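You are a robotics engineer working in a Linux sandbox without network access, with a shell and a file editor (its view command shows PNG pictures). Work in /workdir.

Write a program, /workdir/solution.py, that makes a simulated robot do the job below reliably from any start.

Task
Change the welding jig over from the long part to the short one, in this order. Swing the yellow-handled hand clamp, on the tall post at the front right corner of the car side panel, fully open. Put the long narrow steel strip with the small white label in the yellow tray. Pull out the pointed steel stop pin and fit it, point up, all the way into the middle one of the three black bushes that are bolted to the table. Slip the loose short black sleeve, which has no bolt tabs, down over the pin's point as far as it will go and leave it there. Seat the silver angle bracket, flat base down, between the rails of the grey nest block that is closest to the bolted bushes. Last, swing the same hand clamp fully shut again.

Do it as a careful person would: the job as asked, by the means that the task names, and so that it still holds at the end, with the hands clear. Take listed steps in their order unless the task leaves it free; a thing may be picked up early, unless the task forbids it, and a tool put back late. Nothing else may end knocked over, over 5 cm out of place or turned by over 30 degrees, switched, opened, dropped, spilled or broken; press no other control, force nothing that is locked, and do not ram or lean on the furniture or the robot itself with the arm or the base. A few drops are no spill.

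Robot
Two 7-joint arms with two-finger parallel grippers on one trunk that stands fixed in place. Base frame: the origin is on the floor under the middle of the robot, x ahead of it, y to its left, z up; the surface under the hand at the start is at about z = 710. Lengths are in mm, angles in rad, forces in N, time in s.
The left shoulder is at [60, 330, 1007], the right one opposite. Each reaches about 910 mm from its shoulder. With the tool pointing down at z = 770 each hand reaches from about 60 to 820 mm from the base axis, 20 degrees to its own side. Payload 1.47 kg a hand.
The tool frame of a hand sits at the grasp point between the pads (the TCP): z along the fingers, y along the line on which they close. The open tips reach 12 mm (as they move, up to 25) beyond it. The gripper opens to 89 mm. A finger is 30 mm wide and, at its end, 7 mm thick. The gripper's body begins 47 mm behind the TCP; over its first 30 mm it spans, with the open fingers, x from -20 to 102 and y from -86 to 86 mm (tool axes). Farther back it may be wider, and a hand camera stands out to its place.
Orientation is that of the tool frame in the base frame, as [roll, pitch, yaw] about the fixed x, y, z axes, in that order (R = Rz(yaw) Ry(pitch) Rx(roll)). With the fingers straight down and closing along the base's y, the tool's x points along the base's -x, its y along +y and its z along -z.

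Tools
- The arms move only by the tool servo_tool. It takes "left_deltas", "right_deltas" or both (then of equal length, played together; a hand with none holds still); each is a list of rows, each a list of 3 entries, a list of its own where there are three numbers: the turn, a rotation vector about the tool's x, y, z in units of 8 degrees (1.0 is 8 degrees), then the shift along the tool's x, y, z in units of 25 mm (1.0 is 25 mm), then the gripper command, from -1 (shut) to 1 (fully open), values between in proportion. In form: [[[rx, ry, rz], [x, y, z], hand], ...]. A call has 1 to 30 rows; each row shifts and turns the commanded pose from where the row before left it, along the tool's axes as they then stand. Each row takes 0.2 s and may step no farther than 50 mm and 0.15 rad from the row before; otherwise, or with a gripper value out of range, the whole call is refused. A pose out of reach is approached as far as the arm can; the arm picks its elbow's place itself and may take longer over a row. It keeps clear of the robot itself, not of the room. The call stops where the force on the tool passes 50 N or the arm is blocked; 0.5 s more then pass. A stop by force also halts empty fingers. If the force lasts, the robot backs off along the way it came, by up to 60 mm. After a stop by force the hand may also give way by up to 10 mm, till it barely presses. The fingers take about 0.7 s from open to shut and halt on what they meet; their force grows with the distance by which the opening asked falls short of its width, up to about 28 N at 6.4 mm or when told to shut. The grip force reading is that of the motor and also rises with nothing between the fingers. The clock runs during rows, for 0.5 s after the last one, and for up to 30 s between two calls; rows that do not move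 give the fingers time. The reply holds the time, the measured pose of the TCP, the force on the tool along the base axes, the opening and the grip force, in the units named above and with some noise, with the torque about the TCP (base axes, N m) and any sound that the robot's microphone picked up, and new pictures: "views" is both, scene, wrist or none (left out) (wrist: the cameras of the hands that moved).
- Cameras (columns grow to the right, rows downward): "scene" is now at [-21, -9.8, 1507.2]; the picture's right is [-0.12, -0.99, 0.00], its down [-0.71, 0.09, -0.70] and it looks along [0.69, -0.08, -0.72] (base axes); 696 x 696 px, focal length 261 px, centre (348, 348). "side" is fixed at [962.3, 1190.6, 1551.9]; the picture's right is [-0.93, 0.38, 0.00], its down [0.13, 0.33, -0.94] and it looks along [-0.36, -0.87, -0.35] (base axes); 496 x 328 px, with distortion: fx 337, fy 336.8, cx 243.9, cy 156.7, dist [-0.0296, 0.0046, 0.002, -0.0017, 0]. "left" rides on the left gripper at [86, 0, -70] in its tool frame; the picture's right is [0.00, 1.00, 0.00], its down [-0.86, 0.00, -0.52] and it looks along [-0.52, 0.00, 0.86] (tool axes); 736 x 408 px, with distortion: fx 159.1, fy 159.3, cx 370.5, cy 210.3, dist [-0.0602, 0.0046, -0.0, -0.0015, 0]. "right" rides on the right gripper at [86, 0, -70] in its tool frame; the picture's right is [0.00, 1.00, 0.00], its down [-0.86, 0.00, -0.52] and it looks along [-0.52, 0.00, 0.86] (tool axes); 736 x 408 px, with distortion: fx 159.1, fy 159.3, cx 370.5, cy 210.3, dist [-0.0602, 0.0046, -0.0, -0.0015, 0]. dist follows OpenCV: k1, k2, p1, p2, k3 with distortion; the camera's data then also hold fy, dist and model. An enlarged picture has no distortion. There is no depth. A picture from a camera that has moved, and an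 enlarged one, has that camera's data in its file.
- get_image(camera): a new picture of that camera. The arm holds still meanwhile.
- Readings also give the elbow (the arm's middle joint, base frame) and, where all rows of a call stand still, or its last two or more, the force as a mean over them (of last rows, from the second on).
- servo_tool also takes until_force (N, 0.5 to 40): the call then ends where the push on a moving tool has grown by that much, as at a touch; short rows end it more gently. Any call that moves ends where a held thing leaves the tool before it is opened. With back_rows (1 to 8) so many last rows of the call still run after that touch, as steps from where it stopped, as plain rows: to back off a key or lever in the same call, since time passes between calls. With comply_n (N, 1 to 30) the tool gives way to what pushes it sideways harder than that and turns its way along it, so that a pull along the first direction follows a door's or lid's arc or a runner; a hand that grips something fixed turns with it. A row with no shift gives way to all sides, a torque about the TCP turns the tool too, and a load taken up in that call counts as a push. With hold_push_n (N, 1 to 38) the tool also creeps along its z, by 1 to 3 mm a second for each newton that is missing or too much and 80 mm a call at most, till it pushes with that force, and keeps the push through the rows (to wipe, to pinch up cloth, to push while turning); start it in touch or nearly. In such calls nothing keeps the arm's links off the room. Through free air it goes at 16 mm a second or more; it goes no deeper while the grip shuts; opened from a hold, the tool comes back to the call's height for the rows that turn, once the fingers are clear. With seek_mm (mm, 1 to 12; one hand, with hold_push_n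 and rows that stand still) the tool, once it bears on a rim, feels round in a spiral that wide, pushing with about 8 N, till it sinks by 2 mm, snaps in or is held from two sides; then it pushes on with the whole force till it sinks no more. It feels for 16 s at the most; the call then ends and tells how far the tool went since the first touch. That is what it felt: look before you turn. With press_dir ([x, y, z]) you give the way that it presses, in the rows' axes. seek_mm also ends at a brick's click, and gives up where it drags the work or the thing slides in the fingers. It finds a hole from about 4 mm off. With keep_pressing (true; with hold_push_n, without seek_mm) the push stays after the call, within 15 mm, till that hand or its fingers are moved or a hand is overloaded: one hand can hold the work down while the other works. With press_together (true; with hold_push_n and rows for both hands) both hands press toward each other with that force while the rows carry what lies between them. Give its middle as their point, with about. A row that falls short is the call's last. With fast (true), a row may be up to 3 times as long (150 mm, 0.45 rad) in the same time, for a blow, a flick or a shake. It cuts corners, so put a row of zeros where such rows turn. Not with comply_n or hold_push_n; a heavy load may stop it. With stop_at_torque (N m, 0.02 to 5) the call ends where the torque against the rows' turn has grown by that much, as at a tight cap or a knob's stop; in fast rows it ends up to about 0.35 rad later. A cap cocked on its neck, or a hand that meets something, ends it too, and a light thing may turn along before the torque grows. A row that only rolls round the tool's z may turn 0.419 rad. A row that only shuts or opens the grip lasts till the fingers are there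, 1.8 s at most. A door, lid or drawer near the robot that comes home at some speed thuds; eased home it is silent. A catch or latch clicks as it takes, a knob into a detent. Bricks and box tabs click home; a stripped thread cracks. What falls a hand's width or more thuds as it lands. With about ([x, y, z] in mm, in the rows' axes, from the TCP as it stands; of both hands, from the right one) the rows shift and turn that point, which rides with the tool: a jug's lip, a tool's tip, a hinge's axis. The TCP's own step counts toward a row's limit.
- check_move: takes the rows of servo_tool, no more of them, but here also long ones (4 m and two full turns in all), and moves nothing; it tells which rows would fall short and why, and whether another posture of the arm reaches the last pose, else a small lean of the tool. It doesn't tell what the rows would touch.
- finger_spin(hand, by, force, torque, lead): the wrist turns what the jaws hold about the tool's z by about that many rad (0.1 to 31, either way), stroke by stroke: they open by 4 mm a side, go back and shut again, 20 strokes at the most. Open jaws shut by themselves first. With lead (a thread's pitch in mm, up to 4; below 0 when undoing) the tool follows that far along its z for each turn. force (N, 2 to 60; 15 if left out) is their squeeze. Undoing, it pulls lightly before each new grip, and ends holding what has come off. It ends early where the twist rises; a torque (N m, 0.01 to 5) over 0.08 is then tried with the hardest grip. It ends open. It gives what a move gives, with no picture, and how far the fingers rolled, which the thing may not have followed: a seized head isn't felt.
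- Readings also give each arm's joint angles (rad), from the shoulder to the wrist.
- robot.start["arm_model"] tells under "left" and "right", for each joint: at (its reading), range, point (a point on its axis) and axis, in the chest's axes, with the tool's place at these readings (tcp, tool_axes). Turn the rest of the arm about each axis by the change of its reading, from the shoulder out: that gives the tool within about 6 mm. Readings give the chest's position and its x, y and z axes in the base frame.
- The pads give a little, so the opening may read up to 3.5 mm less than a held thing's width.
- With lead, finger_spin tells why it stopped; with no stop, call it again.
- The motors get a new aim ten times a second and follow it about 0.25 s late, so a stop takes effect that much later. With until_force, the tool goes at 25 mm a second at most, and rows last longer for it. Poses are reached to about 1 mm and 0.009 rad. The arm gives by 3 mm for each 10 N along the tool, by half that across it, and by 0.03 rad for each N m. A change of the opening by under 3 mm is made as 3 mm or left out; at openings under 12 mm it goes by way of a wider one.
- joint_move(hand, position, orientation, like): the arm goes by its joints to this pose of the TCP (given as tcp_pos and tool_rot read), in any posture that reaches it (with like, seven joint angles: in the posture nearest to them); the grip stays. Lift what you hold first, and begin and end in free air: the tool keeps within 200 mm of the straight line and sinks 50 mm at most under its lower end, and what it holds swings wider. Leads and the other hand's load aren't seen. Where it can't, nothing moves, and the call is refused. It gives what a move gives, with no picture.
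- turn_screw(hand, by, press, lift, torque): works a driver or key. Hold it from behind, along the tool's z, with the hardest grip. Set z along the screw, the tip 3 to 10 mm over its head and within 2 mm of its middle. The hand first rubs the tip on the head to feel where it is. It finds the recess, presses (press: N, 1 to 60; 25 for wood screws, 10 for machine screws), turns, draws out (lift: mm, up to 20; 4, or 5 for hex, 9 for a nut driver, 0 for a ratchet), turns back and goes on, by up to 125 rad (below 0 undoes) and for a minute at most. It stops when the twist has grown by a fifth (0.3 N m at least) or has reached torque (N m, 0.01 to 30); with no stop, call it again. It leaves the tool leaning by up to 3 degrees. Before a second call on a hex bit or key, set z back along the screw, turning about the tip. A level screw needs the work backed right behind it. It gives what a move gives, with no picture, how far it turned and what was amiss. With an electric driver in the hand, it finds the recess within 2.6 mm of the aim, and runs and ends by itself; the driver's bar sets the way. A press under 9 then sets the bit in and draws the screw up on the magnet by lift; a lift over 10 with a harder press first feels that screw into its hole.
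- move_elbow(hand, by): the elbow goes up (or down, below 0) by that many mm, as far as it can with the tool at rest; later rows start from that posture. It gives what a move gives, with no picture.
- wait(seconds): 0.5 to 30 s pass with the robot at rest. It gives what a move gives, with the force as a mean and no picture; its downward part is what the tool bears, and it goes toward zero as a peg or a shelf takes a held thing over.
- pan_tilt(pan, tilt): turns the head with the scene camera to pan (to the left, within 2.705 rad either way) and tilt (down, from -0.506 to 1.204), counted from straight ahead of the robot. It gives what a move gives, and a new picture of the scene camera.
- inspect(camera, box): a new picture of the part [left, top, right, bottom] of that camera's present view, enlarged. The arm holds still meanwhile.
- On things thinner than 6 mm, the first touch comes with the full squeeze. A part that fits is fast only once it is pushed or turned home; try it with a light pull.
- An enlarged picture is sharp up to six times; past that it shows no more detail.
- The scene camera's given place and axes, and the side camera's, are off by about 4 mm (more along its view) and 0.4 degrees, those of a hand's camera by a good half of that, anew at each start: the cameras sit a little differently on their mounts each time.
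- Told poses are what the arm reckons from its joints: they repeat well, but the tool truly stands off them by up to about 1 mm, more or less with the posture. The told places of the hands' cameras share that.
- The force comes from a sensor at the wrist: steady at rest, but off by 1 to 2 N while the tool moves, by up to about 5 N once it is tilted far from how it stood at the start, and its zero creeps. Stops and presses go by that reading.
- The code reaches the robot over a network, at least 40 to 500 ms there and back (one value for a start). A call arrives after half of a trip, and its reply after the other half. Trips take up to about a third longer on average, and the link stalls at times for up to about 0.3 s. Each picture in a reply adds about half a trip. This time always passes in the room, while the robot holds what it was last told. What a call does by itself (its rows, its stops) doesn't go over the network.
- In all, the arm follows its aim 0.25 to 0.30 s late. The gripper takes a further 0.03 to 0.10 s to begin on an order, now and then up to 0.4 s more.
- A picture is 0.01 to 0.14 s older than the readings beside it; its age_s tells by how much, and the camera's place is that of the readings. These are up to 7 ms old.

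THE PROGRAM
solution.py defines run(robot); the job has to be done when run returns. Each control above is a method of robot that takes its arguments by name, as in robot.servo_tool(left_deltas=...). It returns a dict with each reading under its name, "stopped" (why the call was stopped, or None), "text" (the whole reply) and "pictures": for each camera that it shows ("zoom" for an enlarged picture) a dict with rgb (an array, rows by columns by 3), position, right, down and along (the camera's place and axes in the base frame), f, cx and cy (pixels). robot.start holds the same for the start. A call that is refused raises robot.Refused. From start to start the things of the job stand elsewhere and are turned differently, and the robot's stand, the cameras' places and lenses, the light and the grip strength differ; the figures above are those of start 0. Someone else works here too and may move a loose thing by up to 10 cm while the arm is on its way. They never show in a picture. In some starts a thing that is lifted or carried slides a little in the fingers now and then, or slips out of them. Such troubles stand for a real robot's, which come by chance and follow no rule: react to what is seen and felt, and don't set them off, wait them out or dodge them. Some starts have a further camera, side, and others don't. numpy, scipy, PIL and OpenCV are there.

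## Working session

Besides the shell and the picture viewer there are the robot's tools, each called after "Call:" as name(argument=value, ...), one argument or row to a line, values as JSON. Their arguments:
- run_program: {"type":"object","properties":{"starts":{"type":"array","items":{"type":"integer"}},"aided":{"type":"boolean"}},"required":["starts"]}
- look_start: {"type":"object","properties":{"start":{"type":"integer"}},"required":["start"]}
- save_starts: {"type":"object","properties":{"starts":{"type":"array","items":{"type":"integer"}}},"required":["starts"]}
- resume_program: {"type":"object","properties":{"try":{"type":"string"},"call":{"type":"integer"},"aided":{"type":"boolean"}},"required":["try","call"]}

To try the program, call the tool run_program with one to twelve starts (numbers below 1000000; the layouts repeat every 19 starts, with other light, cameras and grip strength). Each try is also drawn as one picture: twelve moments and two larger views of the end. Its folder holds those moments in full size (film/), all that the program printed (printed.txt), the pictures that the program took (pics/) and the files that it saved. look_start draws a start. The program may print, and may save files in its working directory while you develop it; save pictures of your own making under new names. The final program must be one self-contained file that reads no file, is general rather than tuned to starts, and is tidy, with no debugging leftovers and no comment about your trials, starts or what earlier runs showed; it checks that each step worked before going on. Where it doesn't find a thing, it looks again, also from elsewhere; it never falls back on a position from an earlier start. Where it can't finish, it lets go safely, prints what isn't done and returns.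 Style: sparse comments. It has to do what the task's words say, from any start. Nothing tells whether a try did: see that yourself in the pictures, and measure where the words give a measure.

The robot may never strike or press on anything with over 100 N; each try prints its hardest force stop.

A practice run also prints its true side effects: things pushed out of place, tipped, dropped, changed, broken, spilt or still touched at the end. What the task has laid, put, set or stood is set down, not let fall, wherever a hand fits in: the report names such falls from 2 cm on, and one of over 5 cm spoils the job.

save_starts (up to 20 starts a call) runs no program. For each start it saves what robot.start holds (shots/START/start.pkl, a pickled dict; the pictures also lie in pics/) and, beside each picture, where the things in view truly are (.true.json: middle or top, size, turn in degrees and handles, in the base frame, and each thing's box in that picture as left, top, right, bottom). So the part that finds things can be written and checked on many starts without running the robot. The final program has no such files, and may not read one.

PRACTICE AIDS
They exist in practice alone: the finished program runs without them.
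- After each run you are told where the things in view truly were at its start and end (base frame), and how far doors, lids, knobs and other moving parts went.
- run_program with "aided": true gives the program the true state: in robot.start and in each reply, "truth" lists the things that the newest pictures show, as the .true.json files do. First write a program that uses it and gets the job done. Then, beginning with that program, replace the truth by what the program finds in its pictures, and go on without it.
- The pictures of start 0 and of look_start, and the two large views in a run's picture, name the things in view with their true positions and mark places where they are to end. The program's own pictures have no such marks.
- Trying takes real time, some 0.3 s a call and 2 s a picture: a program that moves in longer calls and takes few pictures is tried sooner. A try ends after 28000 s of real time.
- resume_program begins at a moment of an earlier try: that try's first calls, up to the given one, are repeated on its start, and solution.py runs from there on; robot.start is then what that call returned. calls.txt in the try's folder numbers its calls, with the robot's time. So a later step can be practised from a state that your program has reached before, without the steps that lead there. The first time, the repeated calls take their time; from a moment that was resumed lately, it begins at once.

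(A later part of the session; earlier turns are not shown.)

```bash
cd /workdir && cat src/60_job.py
```

```text
# ---------------------------------------------------------------- seeing

SEEN, SURE = 0.52, 0.62


class Eyes:
    def __init__(self, robot, jig):
        self.robot, self.jig = robot, jig
        self.head, self.tilt, self.bias = None, None, np.zeros(3)

    def zoom(self, point, radius, tilt=0.8):
        """An enlarged picture from the head."""
        if tilt != self.tilt:
            self.head, self.tilt = View(self.robot.pan_tilt(pan=0, tilt=tilt)["pictures"]["scene"]), tilt
        view = View(self.robot.inspect(camera="scene", box=self.head.box(np.array(point, float), radius))["pictures"]["zoom"])
        view.camera += self.bias
        return view

    def tiles(self, close=False):
        if close:
            return [self.zoom(p, 190, 0.95) for p in grid([280, 560], np.arange(-480, 700, 230), [TABLE])]
        return [self.zoom(p, 280) for p in grid([480], [-300, 100, 500], [TABLE])]

    def stage(self, view, *but):
        view.scenery = [(thing.shape, thing.pose) for thing in self.jig.known(*but)]
        return view

    def candidates(self, thing, views, ways, least=SEEN):
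        """The likely poses of a thing in the views, best first, apart from each other and from known things."""
        jig, found, kept = self.jig, [], []
        for view in views:
            for spots, uneven in jig.floors(thing, jig.table(6)):
                for rest, tilt in ways:
                    found += thing.hunt(self.stage(view, thing), rest, spots + uneven // 2 * Z, max(tilt, uneven))
            view.maps.clear()
        taken = [other.middle()[:2] for other in jig.known(thing, jig.tray, *jig.nests)]
        for trust, pose in sorted(found, key=lambda f: -f[0]):
            middle = pose.at(thing.centre)[:2]
            apart = all(length(middle - p) > 22 for p in taken) and jig.room(pose.at(thing.shape.points), thing) > -6
            if trust > least and apart:
                kept.append(pose)
                taken.append(middle)
        return kept

    def fixtures(self, make, views, count):
        things = []
        for pose in self.candidates(make(), views, make().ways)[:count]:
            things.append(make())
            things[-1].pose = pose
        return things

    def spot_clamp(self, view):
        places = grid(np.arange(500, 1000, 25), np.arange(-600, 600, 6), np.arange(1000, 1350, 6))
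        support, pose = max(self.jig.clamp.spot(view, places), key=lambda f: f[0], default=(0, None))
        if support > SURE:
            self.jig.clamp.pose = pose
            self.jig.post.pose = self.jig.clamp.level()
        return support > SURE

    def spot(self, thing, views, ways, least=SEEN):
        thing.pose, thing.rough = None, True
        for seat in self.jig.seats(thing):
            for view in views:
                pose, support = thing.match(self.stage(view), seat, [9, 9, 1, 1, 1, 0], 2 if self.jig.bushes[0].rough else 5)
                if support > SURE and view.shown(thing.shape, pose) > 0.5 and thing.toned(view, pose.at(thing.marks)) >= 0.6:
                    thing.pose = pose
                    return True
        thing.pose = next(iter(self.candidates(thing, views, ways, least)), None)
        return thing.pose is not None

    def notice_moves(self, thing, views):
        for pose in self.candidates(thing, views, thing.ways, SURE)[:1]:
            if not thing.pose or length(pose.p - thing.pose.p) > 15:
                thing.pose, thing.rough = pose, True

    def sight(self, arm, thing, view=None):
        """Places a thing anew from the hand's camera; tells whether it is about where it was thought to be."""
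        reach = 20 if thing.rough else 8
        view = self.stage(view or arm.look(thing.middle(), thing.radius + reach), thing)

        def homed(guess):
            flat = self.jig.grounded(thing, guess)
            rise, tilt = (0.2, 0.1) if flat else (2, 2)
            return thing.match(view, flat or guess, [reach, reach, rise, tilt, tilt, 8], reach / 3)

        pose, support = homed(thing.pose)
        if support < 0.8 and thing.grasps:
            tilted, better = thing.match(view, thing.pose, [reach, reach, 10, 20, 20, 20], reach / 3)
            if better > support + 0.05:
                pose, support = homed(tilted)
        if (thing.trust(view, pose, support) if thing.rough and thing.grasps else support) < SEEN:
            return False
        if thing.rough and thing in self.jig.fixed():
            shift = (pose.p - thing.pose.p) * [1, 1, 0]
            self.bias += shift
            for other in self.jig.known(thing, self.jig.clamp):
                other.pose += shift * other.rough
        thing.pose, thing.rough = pose, False
        return True

    def in_hand(self, arm, view):
        """Sees how the load sits between the fingers."""
        part, grasp = arm.load, arm.grasp
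        part.pose = arm.pose @ grasp.tool.inverse()
        self.stage(view, part)
        pose, support = part.match(view, part.pose, [3, 1, 0.3, 0.15, 0.6, 0.05], 1.5, arm.pose.R)
        for spread, step in ([6, 1.5, 6, 0.3, 8, 0.1], 2.5), ([15, 1.5, 15, 4, 25, 4], 5):
            slid, better = part.match(view, part.pose, spread, step, arm.pose.R)
            pose, support = (slid, better) if better > support + 0.05 else (pose, support)
        if support > 0.45:
            part.pose, arm.grasp = pose, Grasp(pose.inverse() @ arm.pose, grasp.width)


# ---------------------------------------------------------------- the job

class Job:
    def __init__(self, robot):
        self.jig, self.arms = Jig(), [Arm(robot, "left"), Arm(robot, "right")]
        self.eyes = Eyes(robot, self.jig)
        self.bush = self.nest = None

    def travel(self, arm, goal):
        for other in self.arms:
            if other is not arm:
                self.park(other)
        arm.move(*[goal] if arm.near(goal, 30) else self.jig.route(arm, goal))

    def park(self, arm):
        if not arm.near(arm.home, 10):
            with suppress(Trouble):
                arm.move(*self.jig.route(arm, arm.home))
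            arm.unwind()

    def nearest(self, point):
        return min(self.arms, key=lambda arm: length(arm.shoulder - point))

    def scout(self, spot):
        arm = self.nearest(spot)
        self.travel(arm, Pose(spot + 170 * Z, leaning(azimuth(spot - arm.shoulder), rad(10))))
        return [arm.look(spot, 220)]

    def viewpoints(self):
        """Ever more thorough sets of pictures of the table: from the head, then from the hands."""
        for arm in self.arms:
            self.park(arm)
        yield self.eyes.tiles()
        yield self.eyes.tiles(close=True)
        for spot in grid([330, 500], [-350, -120, 120, 350], [TABLE]):
            yield self.scout(spot)

    def find(self, thing):
        """Looks first around where it was lost, then everywhere."""
        eyes, spot = self.eyes, thing.lost
        if spot is not None:
            thing.lost, spot = None, spot * [1, 1, 0] + TABLE * Z
            eyes.notice_moves(self.jig.tray, next(self.viewpoints()))
            if eyes.spot(thing, [eyes.zoom(spot, 190)], thing.ways, SURE):
                return
            if eyes.spot(thing, self.scout(np.minimum(spot, [520, 500, TABLE])), thing.ways, SURE):
                return
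        for views in self.viewpoints():
            if eyes.spot(thing, views, thing.ways[:len(thing.rests)]):
                return
        thing.doubts.clear()
        raise Trouble(f"the {thing.name} is not to be seen")

    def survey(self):
        jig, eyes = self.jig, self.eyes
        for arm in self.arms:
            arm.unwind()
            if not arm.calibrate():
                arm.move(Pose(arm.home.p + 60 * X, tool_axes(0)))
                arm.calibrate()
        if not any(eyes.spot_clamp(eyes.zoom([760, y, 1230], radius, tilt))
                   for tilt, radius in ((0.8, 280), (0.35, 220)) for y in (-100, -400, 200)):
            raise Trouble("the hand clamp is not to be seen")
        views = []
        for more in self.viewpoints():
            views += more
            jig.bushes, jig.nests = [], []
            jig.bushes, jig.nests = eyes.fixtures(make_bush, views, 3), eyes.fixtures(make_nest, views, 2)
            if len(jig.bushes) == 3 and len(jig.nests) == 2:
                break
        if len(jig.bushes) < 3 or not jig.nests:
            raise Trouble("the bushes and nests are not all to be seen")
        self.bush = min(jig.bushes, key=lambda a: sum(length(a.pose.p - b.pose.p) for b in jig.bushes))
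        self.nest = min(jig.nests, key=lambda a: min(length(a.pose.p - b.pose.p) for b in jig.bushes))
        for thing in jig.tray, jig.pin, jig.sleeve, jig.strip, jig.bracket:
            eyes.spot(thing, views, thing.ways[:1])

    # ------------------------------------------------------------ the hand clamp

    def sight_clamp(self, views):
        clamp = self.jig.clamp
        level = clamp.level().R
        if clamp.rough:
            spread = [20, 20, 20, 1, 4, 4]
            pose, _ = fit(views[0], clamp.shape, clamp.pose, spread, 6, level)
        else:
            spread = [2, 2, 2, 0.3, 30, 0.3]
            swung = [clamp.level() @ Pose(R=turn(lean * Y)) for lean in rad(np.arange(-62, 26, 1))]
            pose = search(views[0], handle_shape(), swung, grid([0], [-2, 0, 2], [-2, 0, 2]), 2.5)[0][1]
        pose, support = refine(views, clamp.shape, pose, spread, level, 5)
        if support < 0.45:
            raise Trouble("the hand clamp is not where it was expected")
        clamp.pose, clamp.rough = pose, False
        self.jig.post.pose = clamp.level()

    def handle_grasp(self, arm, lean):
        """A way to hold the handle that the arm can keep up over the whole swing."""
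        clamp = self.jig.clamp
        for style in (145, 88, 112), (155, 85, 105), (135, 92, 122), (120, 105, 140):
            arc = [clamp.hold(a, style) for a in np.linspace(clamp.lean(), lean, 6)]
            if arm.reaches([backed(arc[0], 100), backed(arc[0], -8), *arc, backed(arc[-1], 100)]):
                return style
        raise Trouble("the hand clamp is out of reach")

    def pull_handle(self, arm, lean, way, style):
        """Swings the handle that is held; tells whether it was felt to reach its end."""
        clamp = self.jig.clamp

        def arc(first, last, step):
            return [clamp.hold(a, style) for a in np.linspace(first, last, int(abs(last - first) / rad(step)) + 2)[1:]]

        nearly = lean - way * min(way * (lean - clamp.lean()), rad(4))
        stopped = arm.play(arc(clamp.lean(), nearly, 2))
        stopped = stopped or arm.play(arc(nearly, lean + way * rad(11), 0.7), until_force=13)
        clamp.follow(arm.pose.p)
        return bool(stopped) or way * (clamp.lean() - lean) > rad(3)

    def swing(self, shut):
        clamp = self.jig.clamp
        arm = self.nearest(clamp.pose.p)
        lean, way = (HANDLE_LEAN, 1) if shut else (HANDLE_LEAN - HANDLE_SWING, -1)
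        stage = clamp.level() @ Pose([-200, arm.outward * 100, 200], leaning(0, rad(95)))
        for other in self.arms:
            self.park(other)
        arm.grip(OPEN)
        arm.unwind()
        arm.jump(stage, [-1.5, -0.8, 1.6, 1.9, 0.9, -0.4, -0.2])
        try:
            views = []
            if clamp.rough:
                middle = clamp.pose.at(90 * Z)
                arm.move(backed(Pose(middle, clamp.level().R @ leaning(-arm.outward * rad(30), rad(75))), 170))
                views.append(arm.look(middle, 150))
                self.sight_clamp(views)
                arm.move(stage)
            style = self.handle_grasp(arm, lean)
            arm.move(backed(clamp.hold(clamp.lean(), style), 100))
            self.sight_clamp([arm.look(clamp.pose.at(90 * Z), 140), *views])
            tool = clamp.hold(clamp.lean(), style)
            arm.move(backed(tool, 60))
            if arm.feel(tool, 8, 15):
                raise Trouble("the hand met something before the handle")
            arm.grip(0)
            if not arm.holding(27.4):
                raise Trouble("the fingers missed the handle")
            stopped = self.pull_handle(arm, lean, way, style)
        finally:
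            arm.aim = arm.pose
            arm.grip(OPEN)
            arm.move(backed(arm.aim, 100))
            view = arm.look(clamp.pose.at(90 * Z), 140)
            arm.move(stage)
            arm.unwind()
        self.sight_clamp([view])
        return stopped and way * (lean - clamp.lean()) < rad(3)

    # ------------------------------------------------------------ the parts

    def approach(self, part, place):
        """Brings a hand over the part and makes sure of it; gives the place it can be taken to and the plan."""
        jig, eyes = self.jig, self.eyes
        for _ in range(8):
            if not part.pose:
                self.find(part)
            stop, plan = place, jig.plan(self.arms, part, part.pose, place, part.grasps)
            if not plan:
                stop = jig.relay(self.arms, part, place)
                plan = jig.plan(self.arms, part, part.pose, stop, part.grasps)
            middle = part.middle()
            if plan:
                cost, arm, grasp, goal = plan
                tool, end = part.pose @ grasp.tool, stop.frame() @ goal @ grasp.tool
                arm.width, hover = grasp.gap, backed(tool, HOVER)
                if cost > 6 and not arm.reaches([hover + 60 * Z, hover, tool, tool + 60 * Z, end, backed(end, HOVER)]):
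                    arm.misses.append(tool)
                    continue
            elif part.rough:
                arm = self.nearest(middle)
                arm.width, hover = OPEN, backed(Pose(middle, leaning(azimuth(middle - arm.shoulder), rad(12))), 125)
            else:
                part.pose, part.lost = None, middle
                raise Trouble(f"there is no room to take the {part.name}")
            try:
                self.travel(arm, hover)
            except Trouble:
                arm.misses.append(backed(hover, -HOVER))
                part.pose, part.lost = None, middle
                raise
            for other in jig.known(part):
                if other.rough and other.shape.distance(other.pose.local(middle)) < 65:
                    eyes.sight(arm, other)
            if not eyes.sight(arm, part):
                part.doubts.append(part.pose.p)
                eyes.spot(part, [arm.look(middle, 190)], part.ways, SURE)
            elif plan and length(part.middle() - middle) < 4 and jig.tightness(part, part.pose, grasp) < np.inf:
                return stop, plan
        raise Trouble(f"the {part.name} cannot be made out")

    def pick(self, arm, part, grasp):
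        tool = part.pose @ grasp.tool
        arm.move(backed(tool, 45))
        blocked = arm.feel(backed(tool, 10), 5, 12) or arm.feel(tool, 5, 4)
        if not blocked or length(arm.pose.p - tool.p) < 3:
            arm.grip(0)
        if arm.width or not arm.holding(grasp.width) or (part.tone == GREY and not self.eyes.sight(arm, part)):
            arm.misses.append(tool)
            raise Trouble(f"the fingers missed the {part.name}")
        arm.load, arm.grasp, arm.slipped = part, grasp.squared(part.pose.inverse() @ arm.pose), False
        if arm.feel(arm.aim + 36 * Z, 20, 8):
            raise Trouble(f"the {part.name} did not come along")

    def aim_load(self, arm, place):
        """Sees the load and its target in one picture; tells whether the target is there."""
        part, target = arm.load, place.target
        if not arm.loaded():
            raise Trouble(f"the {part.name} has left the fingers")
        part.pose = arm.pose @ arm.grasp.tool.inverse()
        things = [part, target] if target else [part]
        middle = np.mean([thing.middle() for thing in things], axis=0)
        view = arm.look(middle, max(length(t.middle() - middle) + t.radius + 15 * t.rough for t in things))
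        self.eyes.in_hand(arm, view)
        return not target or self.eyes.sight(arm, target, view) or target in self.jig.fixed()

    def carry(self, arm, place, goal):
        """Brings the load over its place, also if that has moved; gives the goal that it is over."""
        part = arm.load
        for _ in range(4):
            self.travel(arm, place.frame() @ goal @ arm.grasp.tool + (place.entry + 18) * Z)
            before = place.frame().p
            if not self.aim_load(arm, place):
                if not self.eyes.spot(place.target, [arm.look(before, 260)], place.target.ways):
                    self.find(place.target)
            elif length(place.frame().p - before) < 25 and self.jig.tightness(part, place.frame() @ goal, arm.grasp) < np.inf:
                return goal
            plan = self.jig.plan([arm], part, None, place, [arm.grasp])
            if not plan:
                break
            goal = plan[3]
        raise Trouble(f"the {part.name} cannot be put down as it is held")

    def lower(self, arm, place, goal):
        """Feels the load down into its place, trying round about if it lands on a rim."""
        part, loose = arm.load, place.target is self.jig.tray
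        for offset in [0 * Z, 0 * Z, *ring(0.8, 4), *ring(1.5, 6, 0.5)]:
            goal = self.carry(arm, place, goal)
            arm.move(place.frame() @ goal @ arm.grasp.tool + (place.entry + 7) * Z)
            if not self.aim_load(arm, place):
                continue
            tool = place.frame() @ goal @ arm.grasp.tool + offset
            arm.settle(tool + (place.entry + 2) * Z, place.play)
            arm.feel(arm.aim + -(place.entry + 35) * Z, 8, 2.4)
            if not arm.loaded():
                raise Trouble(f"the {part.name} has left the fingers")
            if arm.pose.p[2] - tool.p[2] < place.entry / 3 and (not loose or self.aim_load(arm, place)):
                return
            arm.move(Pose(arm.pose.p * [1, 1, 0] + (tool.p[2] + place.entry + 7) * Z, arm.pose.R))
        raise Trouble(f"the {part.name} does not go in")

    def release(self, arm):
        part, gap = arm.load, arm.grasp.gap
        part.pose, arm.load = arm.pose @ arm.grasp.tool.inverse(), None
        arm.aim = arm.pose
        arm.grip(gap)
        arm.move(backed(arm.aim, 25), step=12)
        arm.move(backed(arm.aim, HOVER - 25))
        if not self.eyes.sight(arm, part):
            part.pose, part.lost = None, part.middle()

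    def recover(self, arm, part):
        """Frees the hand: what it still holds is set down, and it is drawn back."""
        arm.aim = arm.pose
        if arm.loaded():
            plan = self.jig.plan([arm], part, None, self.jig.on_table(part, arm.pose.p, 2), [arm.grasp])
            with suppress(Trouble):
                if plan:
                    self.travel(arm, plan[3] @ arm.grasp.tool + 20 * Z)
        if arm.loaded():
            arm.feel(arm.aim + (TABLE - arm.aim.p[2]) * Z, 5, 4)
            return self.release(arm)
        part.pose, part.lost, arm.load = None, arm.pose.p, None
        if arm.width == 0:
            arm.grip(min(arm.opening + 22, OPEN))
        if arm.pose.p[2] < TABLE + 130:
            arm.move(backed(arm.aim, 50))

    def transfer(self, part, make_place, target):
        if not target.pose:
            self.find(target)
        place = make_place()
        stop, (_, arm, grasp, goal) = self.approach(part, place)
        if not place.holds(part, part.pose):
            try:
                self.pick(arm, part, grasp)
                self.lower(arm, stop, goal)
                self.release(arm)
            except Exception:
                self.recover(arm, part)
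                raise
        return part.pose and place.holds(part, part.pose)

    def steps(self):
        jig = self.jig
        return [
            ("open the hand clamp", lambda: self.swing(shut=False)),
            ("put the strip in the tray", lambda: self.transfer(jig.strip, lambda: in_tray(jig.strip, jig.tray), jig.tray)),
            ("fit the pin into the middle bush", lambda: self.transfer(jig.pin, lambda: in_bush(self.bush), self.bush)),
            ("slip the sleeve over the pin", lambda: self.transfer(jig.sleeve, lambda: on_pin(self.bush), self.bush)),
            ("seat the bracket in the nest", lambda: self.transfer(jig.bracket, lambda: in_nest(self.nest), self.nest)),
            ("shut the hand clamp", lambda: self.swing(shut=True)),
        ]


def persist(robot, action, attempts):
    for _ in range(attempts):
        try:
            if action():
                return True
        except (Trouble, robot.Refused) as trouble:
            print("Trouble:", trouble)
    return False


def run(robot):
    job = Job(robot)
    steps = job.steps()
    if persist(robot, lambda: job.survey() or True, 2):
        while steps and persist(robot, steps[0][1], 6):
            print("Done:", steps.pop(0)[0])
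    for arm in job.arms:
        persist(robot, lambda: job.park(arm) or True, 2)
    for name, _ in steps:
        print("Not done:", name)
```

```bash
cd /workdir && cat src/10_geom.py src/20_models.py src/30_vision.py
```

```text
from contextlib import suppress

import cv2
import numpy as np
from scipy.spatial import ConvexHull
from scipy.spatial.transform import Rotation

X, Y, Z = np.eye(3)
rad = np.radians


# ---------------------------------------------------------------- geometry

def unit(v):
    v = np.asarray(v, float)
    return v / (np.linalg.norm(v, axis=-1, keepdims=True) + 1e-12)


def length(v):
    return float(np.linalg.norm(v))


def turn(v):
    return Rotation.from_rotvec(v).as_matrix()


def rotvec(R):
    return Rotation.from_matrix(R).as_rotvec()


def azimuth(v):
    return float(np.arctan2(v[1], v[0]))


def angle(a, b):
    return float(np.arccos(np.clip(unit(a) @ unit(b), -1, 1)))


def align(a, b=Z):
    """The least rotation that takes direction a to b."""
    return turn(unit(np.cross(a, b) + 1e-9 * X) * angle(a, b))


def grid(*axes):
    return np.stack(np.meshgrid(*axes, indexing="ij"), -1).reshape(-1, len(axes)).astype(float)


class Pose:
    def __init__(self, p=(0, 0, 0), R=np.eye(3)):
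        self.p, self.R = np.array(p, float), np.array(R, float)

    def __matmul__(self, other):
        return Pose(self.at(other.p), self.R @ other.R)

    def __add__(self, shift):
        return Pose(self.p + shift, self.R)

    def at(self, points):
        return np.asarray(points, float) @ self.R.T + self.p

    def local(self, points):
        return (np.asarray(points, float) - self.p) @ self.R

    def inverse(self):
        return Pose(self.local([0, 0, 0]), self.R.T)

    def turned(self, v, about):
        R = turn(v)
        return Pose(about + R @ (self.p - about), R @ self.R)


def ring(radius, count, phase=0.0):
    a = phase + np.arange(count) * 2 * np.pi / count
    return radius * np.c_[np.cos(a), np.sin(a), np.zeros(count)]


class Shape:
    """A part as convex solids, which hide things, and edge samples, which are sought in pictures."""

    def __init__(self, spacing=2.3):
        self.spacing = spacing
        self.solids, self.hulls, self.cones = [], [], []
        self.points, self.tangents = np.zeros((0, 3)), np.zeros((0, 3))

    def mark(self, points, tangents):
        self.points = np.vstack([self.points, points])
        self.tangents = np.vstack([self.tangents, np.broadcast_to(unit(tangents), points.shape)])

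    def samples(self, a, b):
        count = int(length(b - a) / self.spacing) + 1
        return a + (np.arange(count)[:, None] + 0.5) / count * (b - a)

    def outline(self, corners, closed=True):
        corners = np.array(corners, float)
        for a, b in zip(corners if closed else corners[:-1], np.roll(corners, -1, 0)):
            self.mark(self.samples(a, b), b - a)
        return self

    def circle(self, radius, z, frame=Pose()):
        points = ring(radius, int(2 * np.pi * radius / self.spacing) + 6)
        self.mark(frame.at(points + z * Z), np.cross(Z, points) @ frame.R.T)
        return self

    def solid(self, corners):
        self.solids.append(np.unique(ConvexHull(corners).equations.round(5), axis=0))
        self.hulls.append(corners)
        return self

    def prism(self, base, rise):
        base = np.array(base, float)
        self.outline(base).outline(base + rise)
        for corner in base:
            self.outline([corner, corner + rise], closed=False)
        return self.solid(np.vstack([base, base + rise]))

    def box(self, xs, ys, zs):
        base = [(xs[i], ys[j], zs[0]) for i, j in ((0, 0), (1, 0), (1, 1), (0, 1))]
        return self.prism(base, Z * (zs[1] - zs[0]))

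    def lathe(self, profile, frame=Pose(), smooth=()):
        """A turned solid from (radius, z) pairs; those listed in smooth make no edge."""
        for i, (radius, z) in enumerate(profile):
            if i not in smooth:
                self.circle(radius, z, frame)
        self.cones += [(frame, *a, *b) for a, b in zip(profile, profile[1:])]
        return self.solid(frame.at(np.vstack([ring(radius, 20) + z * Z for radius, z in profile])))

    def without_seams(self):
        side = unit(np.cross(self.tangents, [0.3, 0.5, 0.8]))
        other = np.cross(self.tangents, side)
        filled = sum(self.distance(self.points + c * side + s * other) < 0 for c, s, _ in ring(0.3, 24, 0.1))
        edge = (filled != 12) & (filled != 24)
        self.points, self.tangents = self.points[edge], self.tangents[edge]
        return self

    def distance(self, points):
        """About how far the points lie outside; below zero within."""
        return np.min([(points @ s[:, :3].T + s[:, 3]).max(-1) for s in self.solids], axis=0)

    def corners(self):
        return np.vstack(self.hulls)

    def hides(self, points, eye, margin=-0.12):
        hidden = np.zeros(len(points), bool)
        for s in self.solids:
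            start = points @ s[:, :3].T + s[:, 3] - margin
            slope = (eye - points) @ s[:, :3].T + 1e-9
            cross = -start / slope
            enter = np.where(slope < 0, cross, 0).max(1)
            leave = np.where(slope > 0, cross, 1).min(1)
            hidden |= np.maximum(enter, 0) < np.minimum(leave, 1)
        return hidden

    def edges(self, eye):
        """The edge samples and silhouettes that show from eye, in the part's own axes."""
        points, tangents = [self.points], [self.tangents]
        for frame, r0, z0, r1, z1 in self.cones:
            e = frame.local(eye)
            reach = (r0 + (r1 - r0) * (e[2] - z0) / (z1 - z0)) / (length(e[:2]) + 1e-9)
            for sign in (-1, 1) if abs(reach) < 1 else ():
                out = ring(1, 1, azimuth(e) + sign * np.arccos(reach))[0]
                a, b = frame.at([r0 * out + z0 * Z, r1 * out + z1 * Z])
                points.append(self.samples(a, b))
                tangents.append(np.tile(unit(b - a), (len(points[-1]), 1)))
        points, tangents = np.vstack(points), np.vstack(tangents)
        shown = ~self.hides(points, eye) & (np.abs(np.sum(unit(eye - points) * tangents, 1)) < 0.97)
        return points[shown], tangents[shown]


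# ---------------------------------------------------------------- shapes of the hand and the jig

OPEN = 88.7
TABLE = 710.0
SLEEVE_SEAT = 65.0
HANDLE_LEAN, HANDLE_SWING = rad(19), rad(75)


def finger_reach(opening):
    return float(np.interp(opening, [0, 22, 44, 58, OPEN], [24.5, 25.3, 23.6, 21.5, 12]))


def fingers(opening):
    """What the hand hides from its own camera."""
    shape, tip, inner = Shape(200), finger_reach(opening) - 0.8, opening / 2
    for side in (-1, 1):
        shape.box((-14.5, 14.5), (side * inner, side * (inner + 9.5)), (tip - 45, tip))
        shape.box((-17, 17), (side * min(inner, 22), side * (inner + 30)), (-60, tip - 38))
    return shape.box((-36, 36), (-45, 45), (-75, -49))


def hand_points(opening):
    """Points on the fingers, and on the rest of the hand and wrist."""
    tip, inner = finger_reach(opening), opening / 2
    across = np.outer([-1, 1], inner + np.array([0, 4.2, 8.5])).ravel()
    blades = grid(np.linspace(-15, 15, 7), across, [tip, tip - 10, tip - 20, tip - 30])
    body = [grid([-17, 17], [-inner - 38, -inner - 20, inner + 20, inner + 38], [tip - 45, -50]),
            grid([-35, -12, 12, 35], [-45, -22, 0, 22, 45], [-47]), grid([58, 80, 102], [-25, 0, 25], [-47, -85]),
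            grid([-62], [-25, 0, 25], [-80, -110]), *(ring(55, 8) - z * Z for z in range(150, 400, 50))]
    return blades, np.vstack(body)


def finger_edges():
    shape = Shape(1.0)
    for line in [((14.5, 47, 11.2), (14.5, 51.5, 11.2)), ((14.5, 52.6, 9.4), (14.6, 52.6, -5.1)),
                 ((14.6, 53.5, -7.6), (14.7, 53.5, -26.6)), ((11.5, 44.35, 10.2), (-11, 44.35, 10)),
                 ((-13.9, 44.35, 6.2), (-13.7, 44.35, -22.8))]:
        shape.outline(line, closed=False).outline(np.multiply(line, [1, -1, 1]), closed=False)
    return shape


def sleeve_shape():
    return Shape().lathe([(19.8, 0.5), (19.8, 29.5)]).circle(9.5, 30).circle(8.5, 29).circle(9.5, 0).circle(8.5, 1)


def bush_shape():
    shape = sleeve_shape()
    for side in (-1, 1):
        shape.box((side * 19, side * 35), (-10, 10), (0.5, 6)).lathe([(4.7, 6), (4.7, 10.5)], Pose([side * 28, 0, 0]))
    return shape


def pin_shape():
    shape = Shape(1.6).lathe([(8, 0), (8, 30)]).lathe([(13, 30), (13, 36)])
    return shape.lathe([(9, 36), (9, 64), (3, 80)], smooth=(1,))


def nest_shape():
    """The origin is the middle of the pocket's floor."""
    shape = Shape(3).box((-59, 59), (-49.2, 49.2), (-30, 0))
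    shape.box((-29.3, 29.3), (26.1, 40), (0, 12)).box((-29.3, 29.3), (-40, -26.4), (0, 8.5))
    for side in (-1, 1):
        shape.box((side * 41.15, side * 55.15), (-29.3, 29.3), (0, 12))
        for y in (-40.4, 40.4):
            shape.lathe([(5.15, 0), (5.15, 4.8)], Pose([side * 48.9, y, 0]))
    return shape


def strip_shape():
    shape = Shape().box((-49.8, 47.4), (-15.9, 15.9), (0, 2.8)).box((47.4, 49.8), (-15.9, 15.9), (0, 23.9))
    return shape.without_seams().outline([(-40.8, -7, 2.8), (-18.8, -7, 2.8), (-18.8, 7, 2.8), (-40.8, 7, 2.8)])


def bracket_shape():
    shape = Shape().box((-39.5, 39.5), (-24.2, 22.5), (0, 3.2)).box((-39.9, 39.9), (22.5, 24.4), (0, 36))
    shape.box((-24.8, 24.8), (21, 22.5), (15.3, 21.9))
    hexagon = ring(1, 6, rad(-15.5))
    for side in (-1, 1):
        shape.prism([(side * 40, 22, 3.2), (side * 40, 22, 32.1), (side * 40, -12, 3.2)], -2.1 * side * X)
        shape.prism(7.55 * hexagon + [side * 20, -3, 3.2], 5.1 * Z)
    return shape.without_seams().outline(3.9 * hexagon + [-20, -3, 8.3]).outline(3.9 * hexagon + [20, -3, 8.3])


def tray_shape():
    shape = Shape(5).box((-66, 66), (-96.7, 96.7), (0, 3.5))
    for side in (-1, 1):
        shape.box((side * 66, side * 69), (-99.7, 99.7), (0, 35.5))
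        shape.box((-66, 66), (side * 96.7, side * 99.7), (0, 35.5))
        shape.box((side * 69, side * 76), (-80, 80), (32, 35.4))
    return shape.without_seams()


def handle_shape(spacing=1.5):
    cap = [(13.7 * np.cos(a), 13.7 * np.sin(a)) for a in rad([0, 28, 55, 80])]
    return Shape(spacing).lathe([(r, 104 - z) for r, z in cap[::-1]] + [(r, 179.5 + z) for r, z in cap], smooth=range(8))


def clamp_shape():
    """The origin is the pivot, y runs along the axle and z along the handle."""
    shape = handle_shape(3).box((-6.7, 6.7), (-9.7, 9.7), (25, 93))
    axle = Pose(R=turn(-np.pi / 2 * X))
    for side in (-1, 1):
        shape.lathe([(39, side * 16.2), (39, side * 29.8)], axle).lathe([(15.5, side * 29.8), (15.5, side * 43)], axle)
    return shape.solid(axle.at(np.vstack([ring(28, 12) + 16 * Z, ring(28, 12) - 16 * Z])))


def post_shape():
    """The room to leave for the clamp's post and the panel behind it."""
    return Shape(2000).box((-70, 70), (-70, 70), (-600, -10)).box((40, 900), (-100, 1500), (-600, 0))
# ---------------------------------------------------------------- pictures

GREY, BLACK, YELLOW = range(3)


class View:
    """A picture with its camera. Blinds (right before it) and scenery are (shape, pose) pairs that hide things."""

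    def __init__(self, picture, camera=None, blinds=()):
        self.rgb = np.ascontiguousarray(picture["rgb"])
        axes = np.column_stack([picture["right"], picture["down"], picture["along"]])
        self.camera = camera or Pose(picture["position"], turn(rotvec(axes)))
        self.focal = np.array([picture["f"], picture.get("fy", picture["f"])])
        self.centre = np.array([picture["cx"], picture["cy"]]) - 0.5
        self.distortion = picture.get("dist")
        self.size = np.array(self.rgb.shape[1::-1])
        self.blinds, self.scenery = list(blinds), []
        self.maps = {}

    def project(self, points):
        c = self.camera.local(points)
        xy = c[..., :2] / np.maximum(c[..., 2:], 1e-3)
        if self.distortion is not None:
            k1, k2, p1, p2, k3 = self.distortion
            r2 = np.minimum(np.sum(xy * xy, -1, keepdims=True), 12)
            p = np.array([p2, p1])
            xy = xy * (1 + r2 * (k1 + r2 * (k2 + r2 * k3)) + 2 * (xy @ p)[..., None]) + r2 * p
        return xy * self.focal + self.centre

    def ray(self, pixel):
        return unit(self.camera.R @ np.r_[(pixel - self.centre) / self.focal, 1])

    def covers(self, pixels, border=2):
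        return np.all((pixels > border) & (pixels < self.size - 1 - border), axis=-1)

    def clear(self, points):
        free = self.covers(self.project(points))
        for hiding, margin in (self.blinds, 0.6), (self.scenery, -1.0):
            for shape, pose in hiding:
                free &= ~shape.hides(pose.local(points), pose.local(self.camera.p), margin)
        return free

    def box(self, point, radius):
        """The part of the picture that holds a ball around point."""
        pixels = self.project(point + ring(radius, 12) @ (self.camera.R @ align(self.camera.local(point)).T).T)
        low, high = np.clip(pixels.min(0), 0, self.size - 40), np.clip(pixels.max(0), 40, self.size)
        return [int(v) for v in (*low, *np.maximum(high, low + 40))]

    def scale(self, point):
        """Pixels to the millimetre at point."""
        return self.focal[0] / max(self.camera.local(point)[2], 20)

    def gradients(self):
        """Colour gradients in units of what grain and the table's mottling give."""
        if "gradients" not in self.maps:
            image = cv2.GaussianBlur(self.rgb.astype(np.float32), (0, 0), 1)
            gx, gy = (cv2.Sobel(image, -1, *d, scale=1 / 8) for d in ((1, 0), (0, 1)))
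            grain = np.median(np.sqrt(np.sum(gx * gx + gy * gy, 2)))
            floor = 1.5 * grain + 0.012 * cv2.blur(image.mean(2), (7, 7)) + 0.3
            self.maps["gradients"] = gx / floor[..., None], gy / floor[..., None]
        return self.maps["gradients"]

    def responses(self, width):
        """For eight directions of its normal, how surely (of 255) an edge passes through a window that wide."""
        if "edges" not in self.maps:
            gx, gy = self.gradients()
            xx, xy, yy = (np.einsum("ijk,ijk->ij", a, b) for a, b in ((gx, gx), (gx, gy), (gy, gy)))
            across = [np.sqrt(np.abs(c * c * xx + 2 * c * s * xy + s * s * yy)) for c, s, _ in ring(1, 16)[:8].tolist()]
            layers = (np.clip((across[i] - 2 * across[i - 4]) / 1.5 - 0.4, 0, 1) * 255 for i in range(8))
            self.maps["edges"] = [cv2.blur(layer.astype(np.uint8), (3, 3)) for layer in layers]
        if width not in self.maps:
            window = np.ones((width, width), np.uint8)
            self.maps[width] = np.array([cv2.blur(cv2.dilate(e, window), window.shape) for e in self.maps["edges"]])
        return self.maps[width]

    def silhouette(self, things):
        mask = np.zeros(self.rgb.shape[:2], np.uint8)
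        for shape, pose in things:
            for hull in shape.hulls:
                cv2.fillConvexPoly(mask, cv2.convexHull(np.clip(self.project(pose.at(hull)), -9e3, 9e3).astype(np.int32)), 1)
        return mask

    def unblinded(self):
        return np.pad(1 - self.silhouette(self.blinds)[2:-2, 2:-2], 2)

    def clutter(self, shape, pose):
        """How much of a shape's plain faces the picture fills with edges."""
        faces, margin = self.silhouette([(shape, pose)]) * self.unblinded(), int(2.2 * self.scale(pose.p)) + 2
        for pixel in self.edges(shape, pose)[1]:
            cv2.circle(faces, np.rint(pixel).astype(int), margin, 0, -1)
        return float(self.responses(1)[:, faces > 0].max(0, initial=0).sum() / 255 / (faces.sum() + 20))

    def tones(self, points):
        """Whether the picture is grey, black or yellow at the points."""
        if "tones" not in self.maps:
            r, g, b = cv2.GaussianBlur(self.rgb, (0, 0), 1).astype(np.float32).transpose(2, 0, 1)
            black = np.maximum(np.maximum(r, g), b) < 0.36 * np.percentile(g, 75)
            yellow = (r - b > 0.35 * r + 8) & (g > 0.45 * r)
            self.maps["tones"] = np.select([yellow, black], [YELLOW, BLACK], GREY).astype(np.uint8)
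        u, v = np.moveaxis(np.clip(self.project(points), 0, self.size - 1).astype(int), -1, 0)
        return self.maps["tones"][v, u]

    def edges(self, shape, pose):
        points, tangents = shape.edges(pose.local(self.camera.p))
        points, tangents = pose.at(points), tangents @ pose.R.T
        free = self.clear(points)
        points, tangents = points[free], tangents[free]
        pixels = self.project(points)
        along = unit(self.project(points + 0.1 * tangents) - pixels)
        return points, pixels, along[:, ::-1] * [1, -1]

    def shown(self, shape, pose):
        """The share of a shape's edges that nothing else hides."""
        return float(self.clear(pose.at(shape.edges(pose.local(self.camera.p))[0])).mean())

    def offsets(self, pixels, normals, reach):
        """The distance along each normal to the likeliest edge, and how sure that edge is."""
        steps = np.arange(-np.ceil(reach) - 1, np.ceil(reach) + 1.1, 0.5)
        grid = pixels[:, None] + steps[:, None] * normals[:, None]
        gx, gy = (sample(g, grid) for g in self.gradients())
        nx, ny = normals.T[:, :, None, None]
        across, along = (np.linalg.norm(g, axis=2) for g in (nx * gx + ny * gy, nx * gy - ny * gx))
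        before, middle, after = across[:, :-2], across[:, 1:-1], across[:, 2:]
        peak = (middle >= before) & (middle > after) & (middle > 1.5 * along[:, 1:-1])
        sure = np.clip(middle - 0.7, 0, 1) * peak
        best = np.argmax(sure * middle ** 0.3 * np.exp(-(steps[1:-1] / reach) ** 2), 1)
        a, b, c, sure = (v[np.arange(len(best)), best] for v in (before, middle, after, sure))
        return steps[1:-1][best] + np.clip(0.25 * (a - c) / (a - 2 * b + c - 1e-6), -0.5, 0.5), sure


def sample(image, grid):
    return cv2.remap(image, grid.astype(np.float32), None, cv2.INTER_LINEAR, borderMode=cv2.BORDER_REPLICATE)


def refine(views, shape, pose, spread, axes=np.eye(3), reach=3.0, prior=None):
    """Pulls a shape onto the edges in the views. Spread bounds three shifts (mm) and turns (degrees) along axes.

    Gives the pose and the share of its edges that were found.
    """
    prior = prior or pose
    spread = np.maximum(np.r_[spread[:3], rad(spread[3:])], 1e-6)
    support = 0.0
    for band in np.r_[np.geomspace(reach, 0.6, 6), 0.6, 0.6]:
        rows = [np.diag(1 / spread)]
        misses = [np.r_[(prior.p - pose.p) @ axes, rotvec(prior.R @ pose.R.T) @ axes] / spread]
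        found = []
        for view in views:
            points, pixels, normals = view.edges(shape, pose)
            if len(points) < 8:
                continue
            width = max(band * view.scale(pose.p), 1.6)
            offsets, sure = view.offsets(pixels, normals, width)
            moves = list(axes.T) + [np.cross(a, points - pose.p) for a in axes.T]
            slopes = np.column_stack([np.sum((view.project(points + 1e-3 * m) - pixels) * normals, 1) for m in moves])
            weight = np.sqrt(sure / (1 + (2.5 * offsets / width) ** 2)) / (0.7 * width)
            rows.append(1e3 * slopes * weight[:, None])
            misses.append(offsets * weight)
            found.append(sure * (np.abs(offsets) < width))
        if not found:
            return pose, 0.0
        step = np.linalg.lstsq(np.vstack(rows) * spread, np.concatenate(misses), rcond=None)[0] * spread
        pose = Pose(pose.p + axes @ step[:3], turn(axes @ step[3:]) @ pose.R)
        support = float(np.concatenate(found).mean())
    return pose, support


def search(view, shape, starts, shifts, step, count=1):
    """Tries each start pose at each shift, step mm apart; gives the few distinct ones that match the edges best."""
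    middle = shifts.mean(0)
    layers = view.responses(int(np.clip(step * view.scale(starts[0].p + middle), 1, 21)) | 1)
    unblinded, found = view.unblinded(), []
    for start in starts:
        points, tangents = shape.edges((start + middle).local(view.camera.p))
        thin = slice(None, None, len(points) // 150 + 1)
        points, tangents = start.at(points[thin]), tangents[thin] @ start.R.T
        along = view.project(points + middle + 0.1 * tangents) - view.project(points + middle)
        layer = np.rint(np.arctan2(-along[:, 0], along[:, 1]) * 8 / np.pi).astype(int) % 8
        u, v = np.moveaxis(np.clip(view.project(points + shifts[:, None]) + 0.5, 0, view.size - 1).astype(int), -1, 0)
        shown = unblinded[v, u]
        scores = np.sum(layers[layer, v, u] * shown, 1) / 255 / (0.7 * shown.sum(1) + 0.3 * len(points) + 1)
        found += [(scores[i], start + shifts[i]) for i in np.argsort(-scores)[:count]]
    return distinct(found, 3 * step, count)


def distinct(found, apart, count):
    """The best of some (score, pose) pairs, leaving out near repeats."""
    best = []
    for score, pose in sorted(found, key=lambda f: -f[0]):
        if len(best) < count and all(length(pose.p - b.p) > apart or np.trace(pose.R @ b.R.T) < 2.75 for _, b in best):
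            best.append((score, pose))
    return best


def fit(view, shape, pose, spread, step, axes=np.eye(3)):
    """Homes in on a shape that lies within about twice step of pose; spread and result are as for refine."""
    prior, radius = pose, np.linalg.norm(shape.corners(), axis=1).max()
    while step > max(0.7, 1.5 / view.scale(pose.p)):
        shifts = grid(*(np.arange(-2, 3) * step if s >= step else [0] for s in spread[:3])) @ axes.T
        turns = grid(*([0, -step / radius, step / radius] if rad(s) * radius >= step else [0] for s in spread[3:]))
        pose = search(view, shape, [pose.turned(axes @ t, pose.p) for t in turns], shifts, step)[0][1]
        step *= 0.55
    return refine([view], shape, pose, spread, axes, 2 * step, prior)
```

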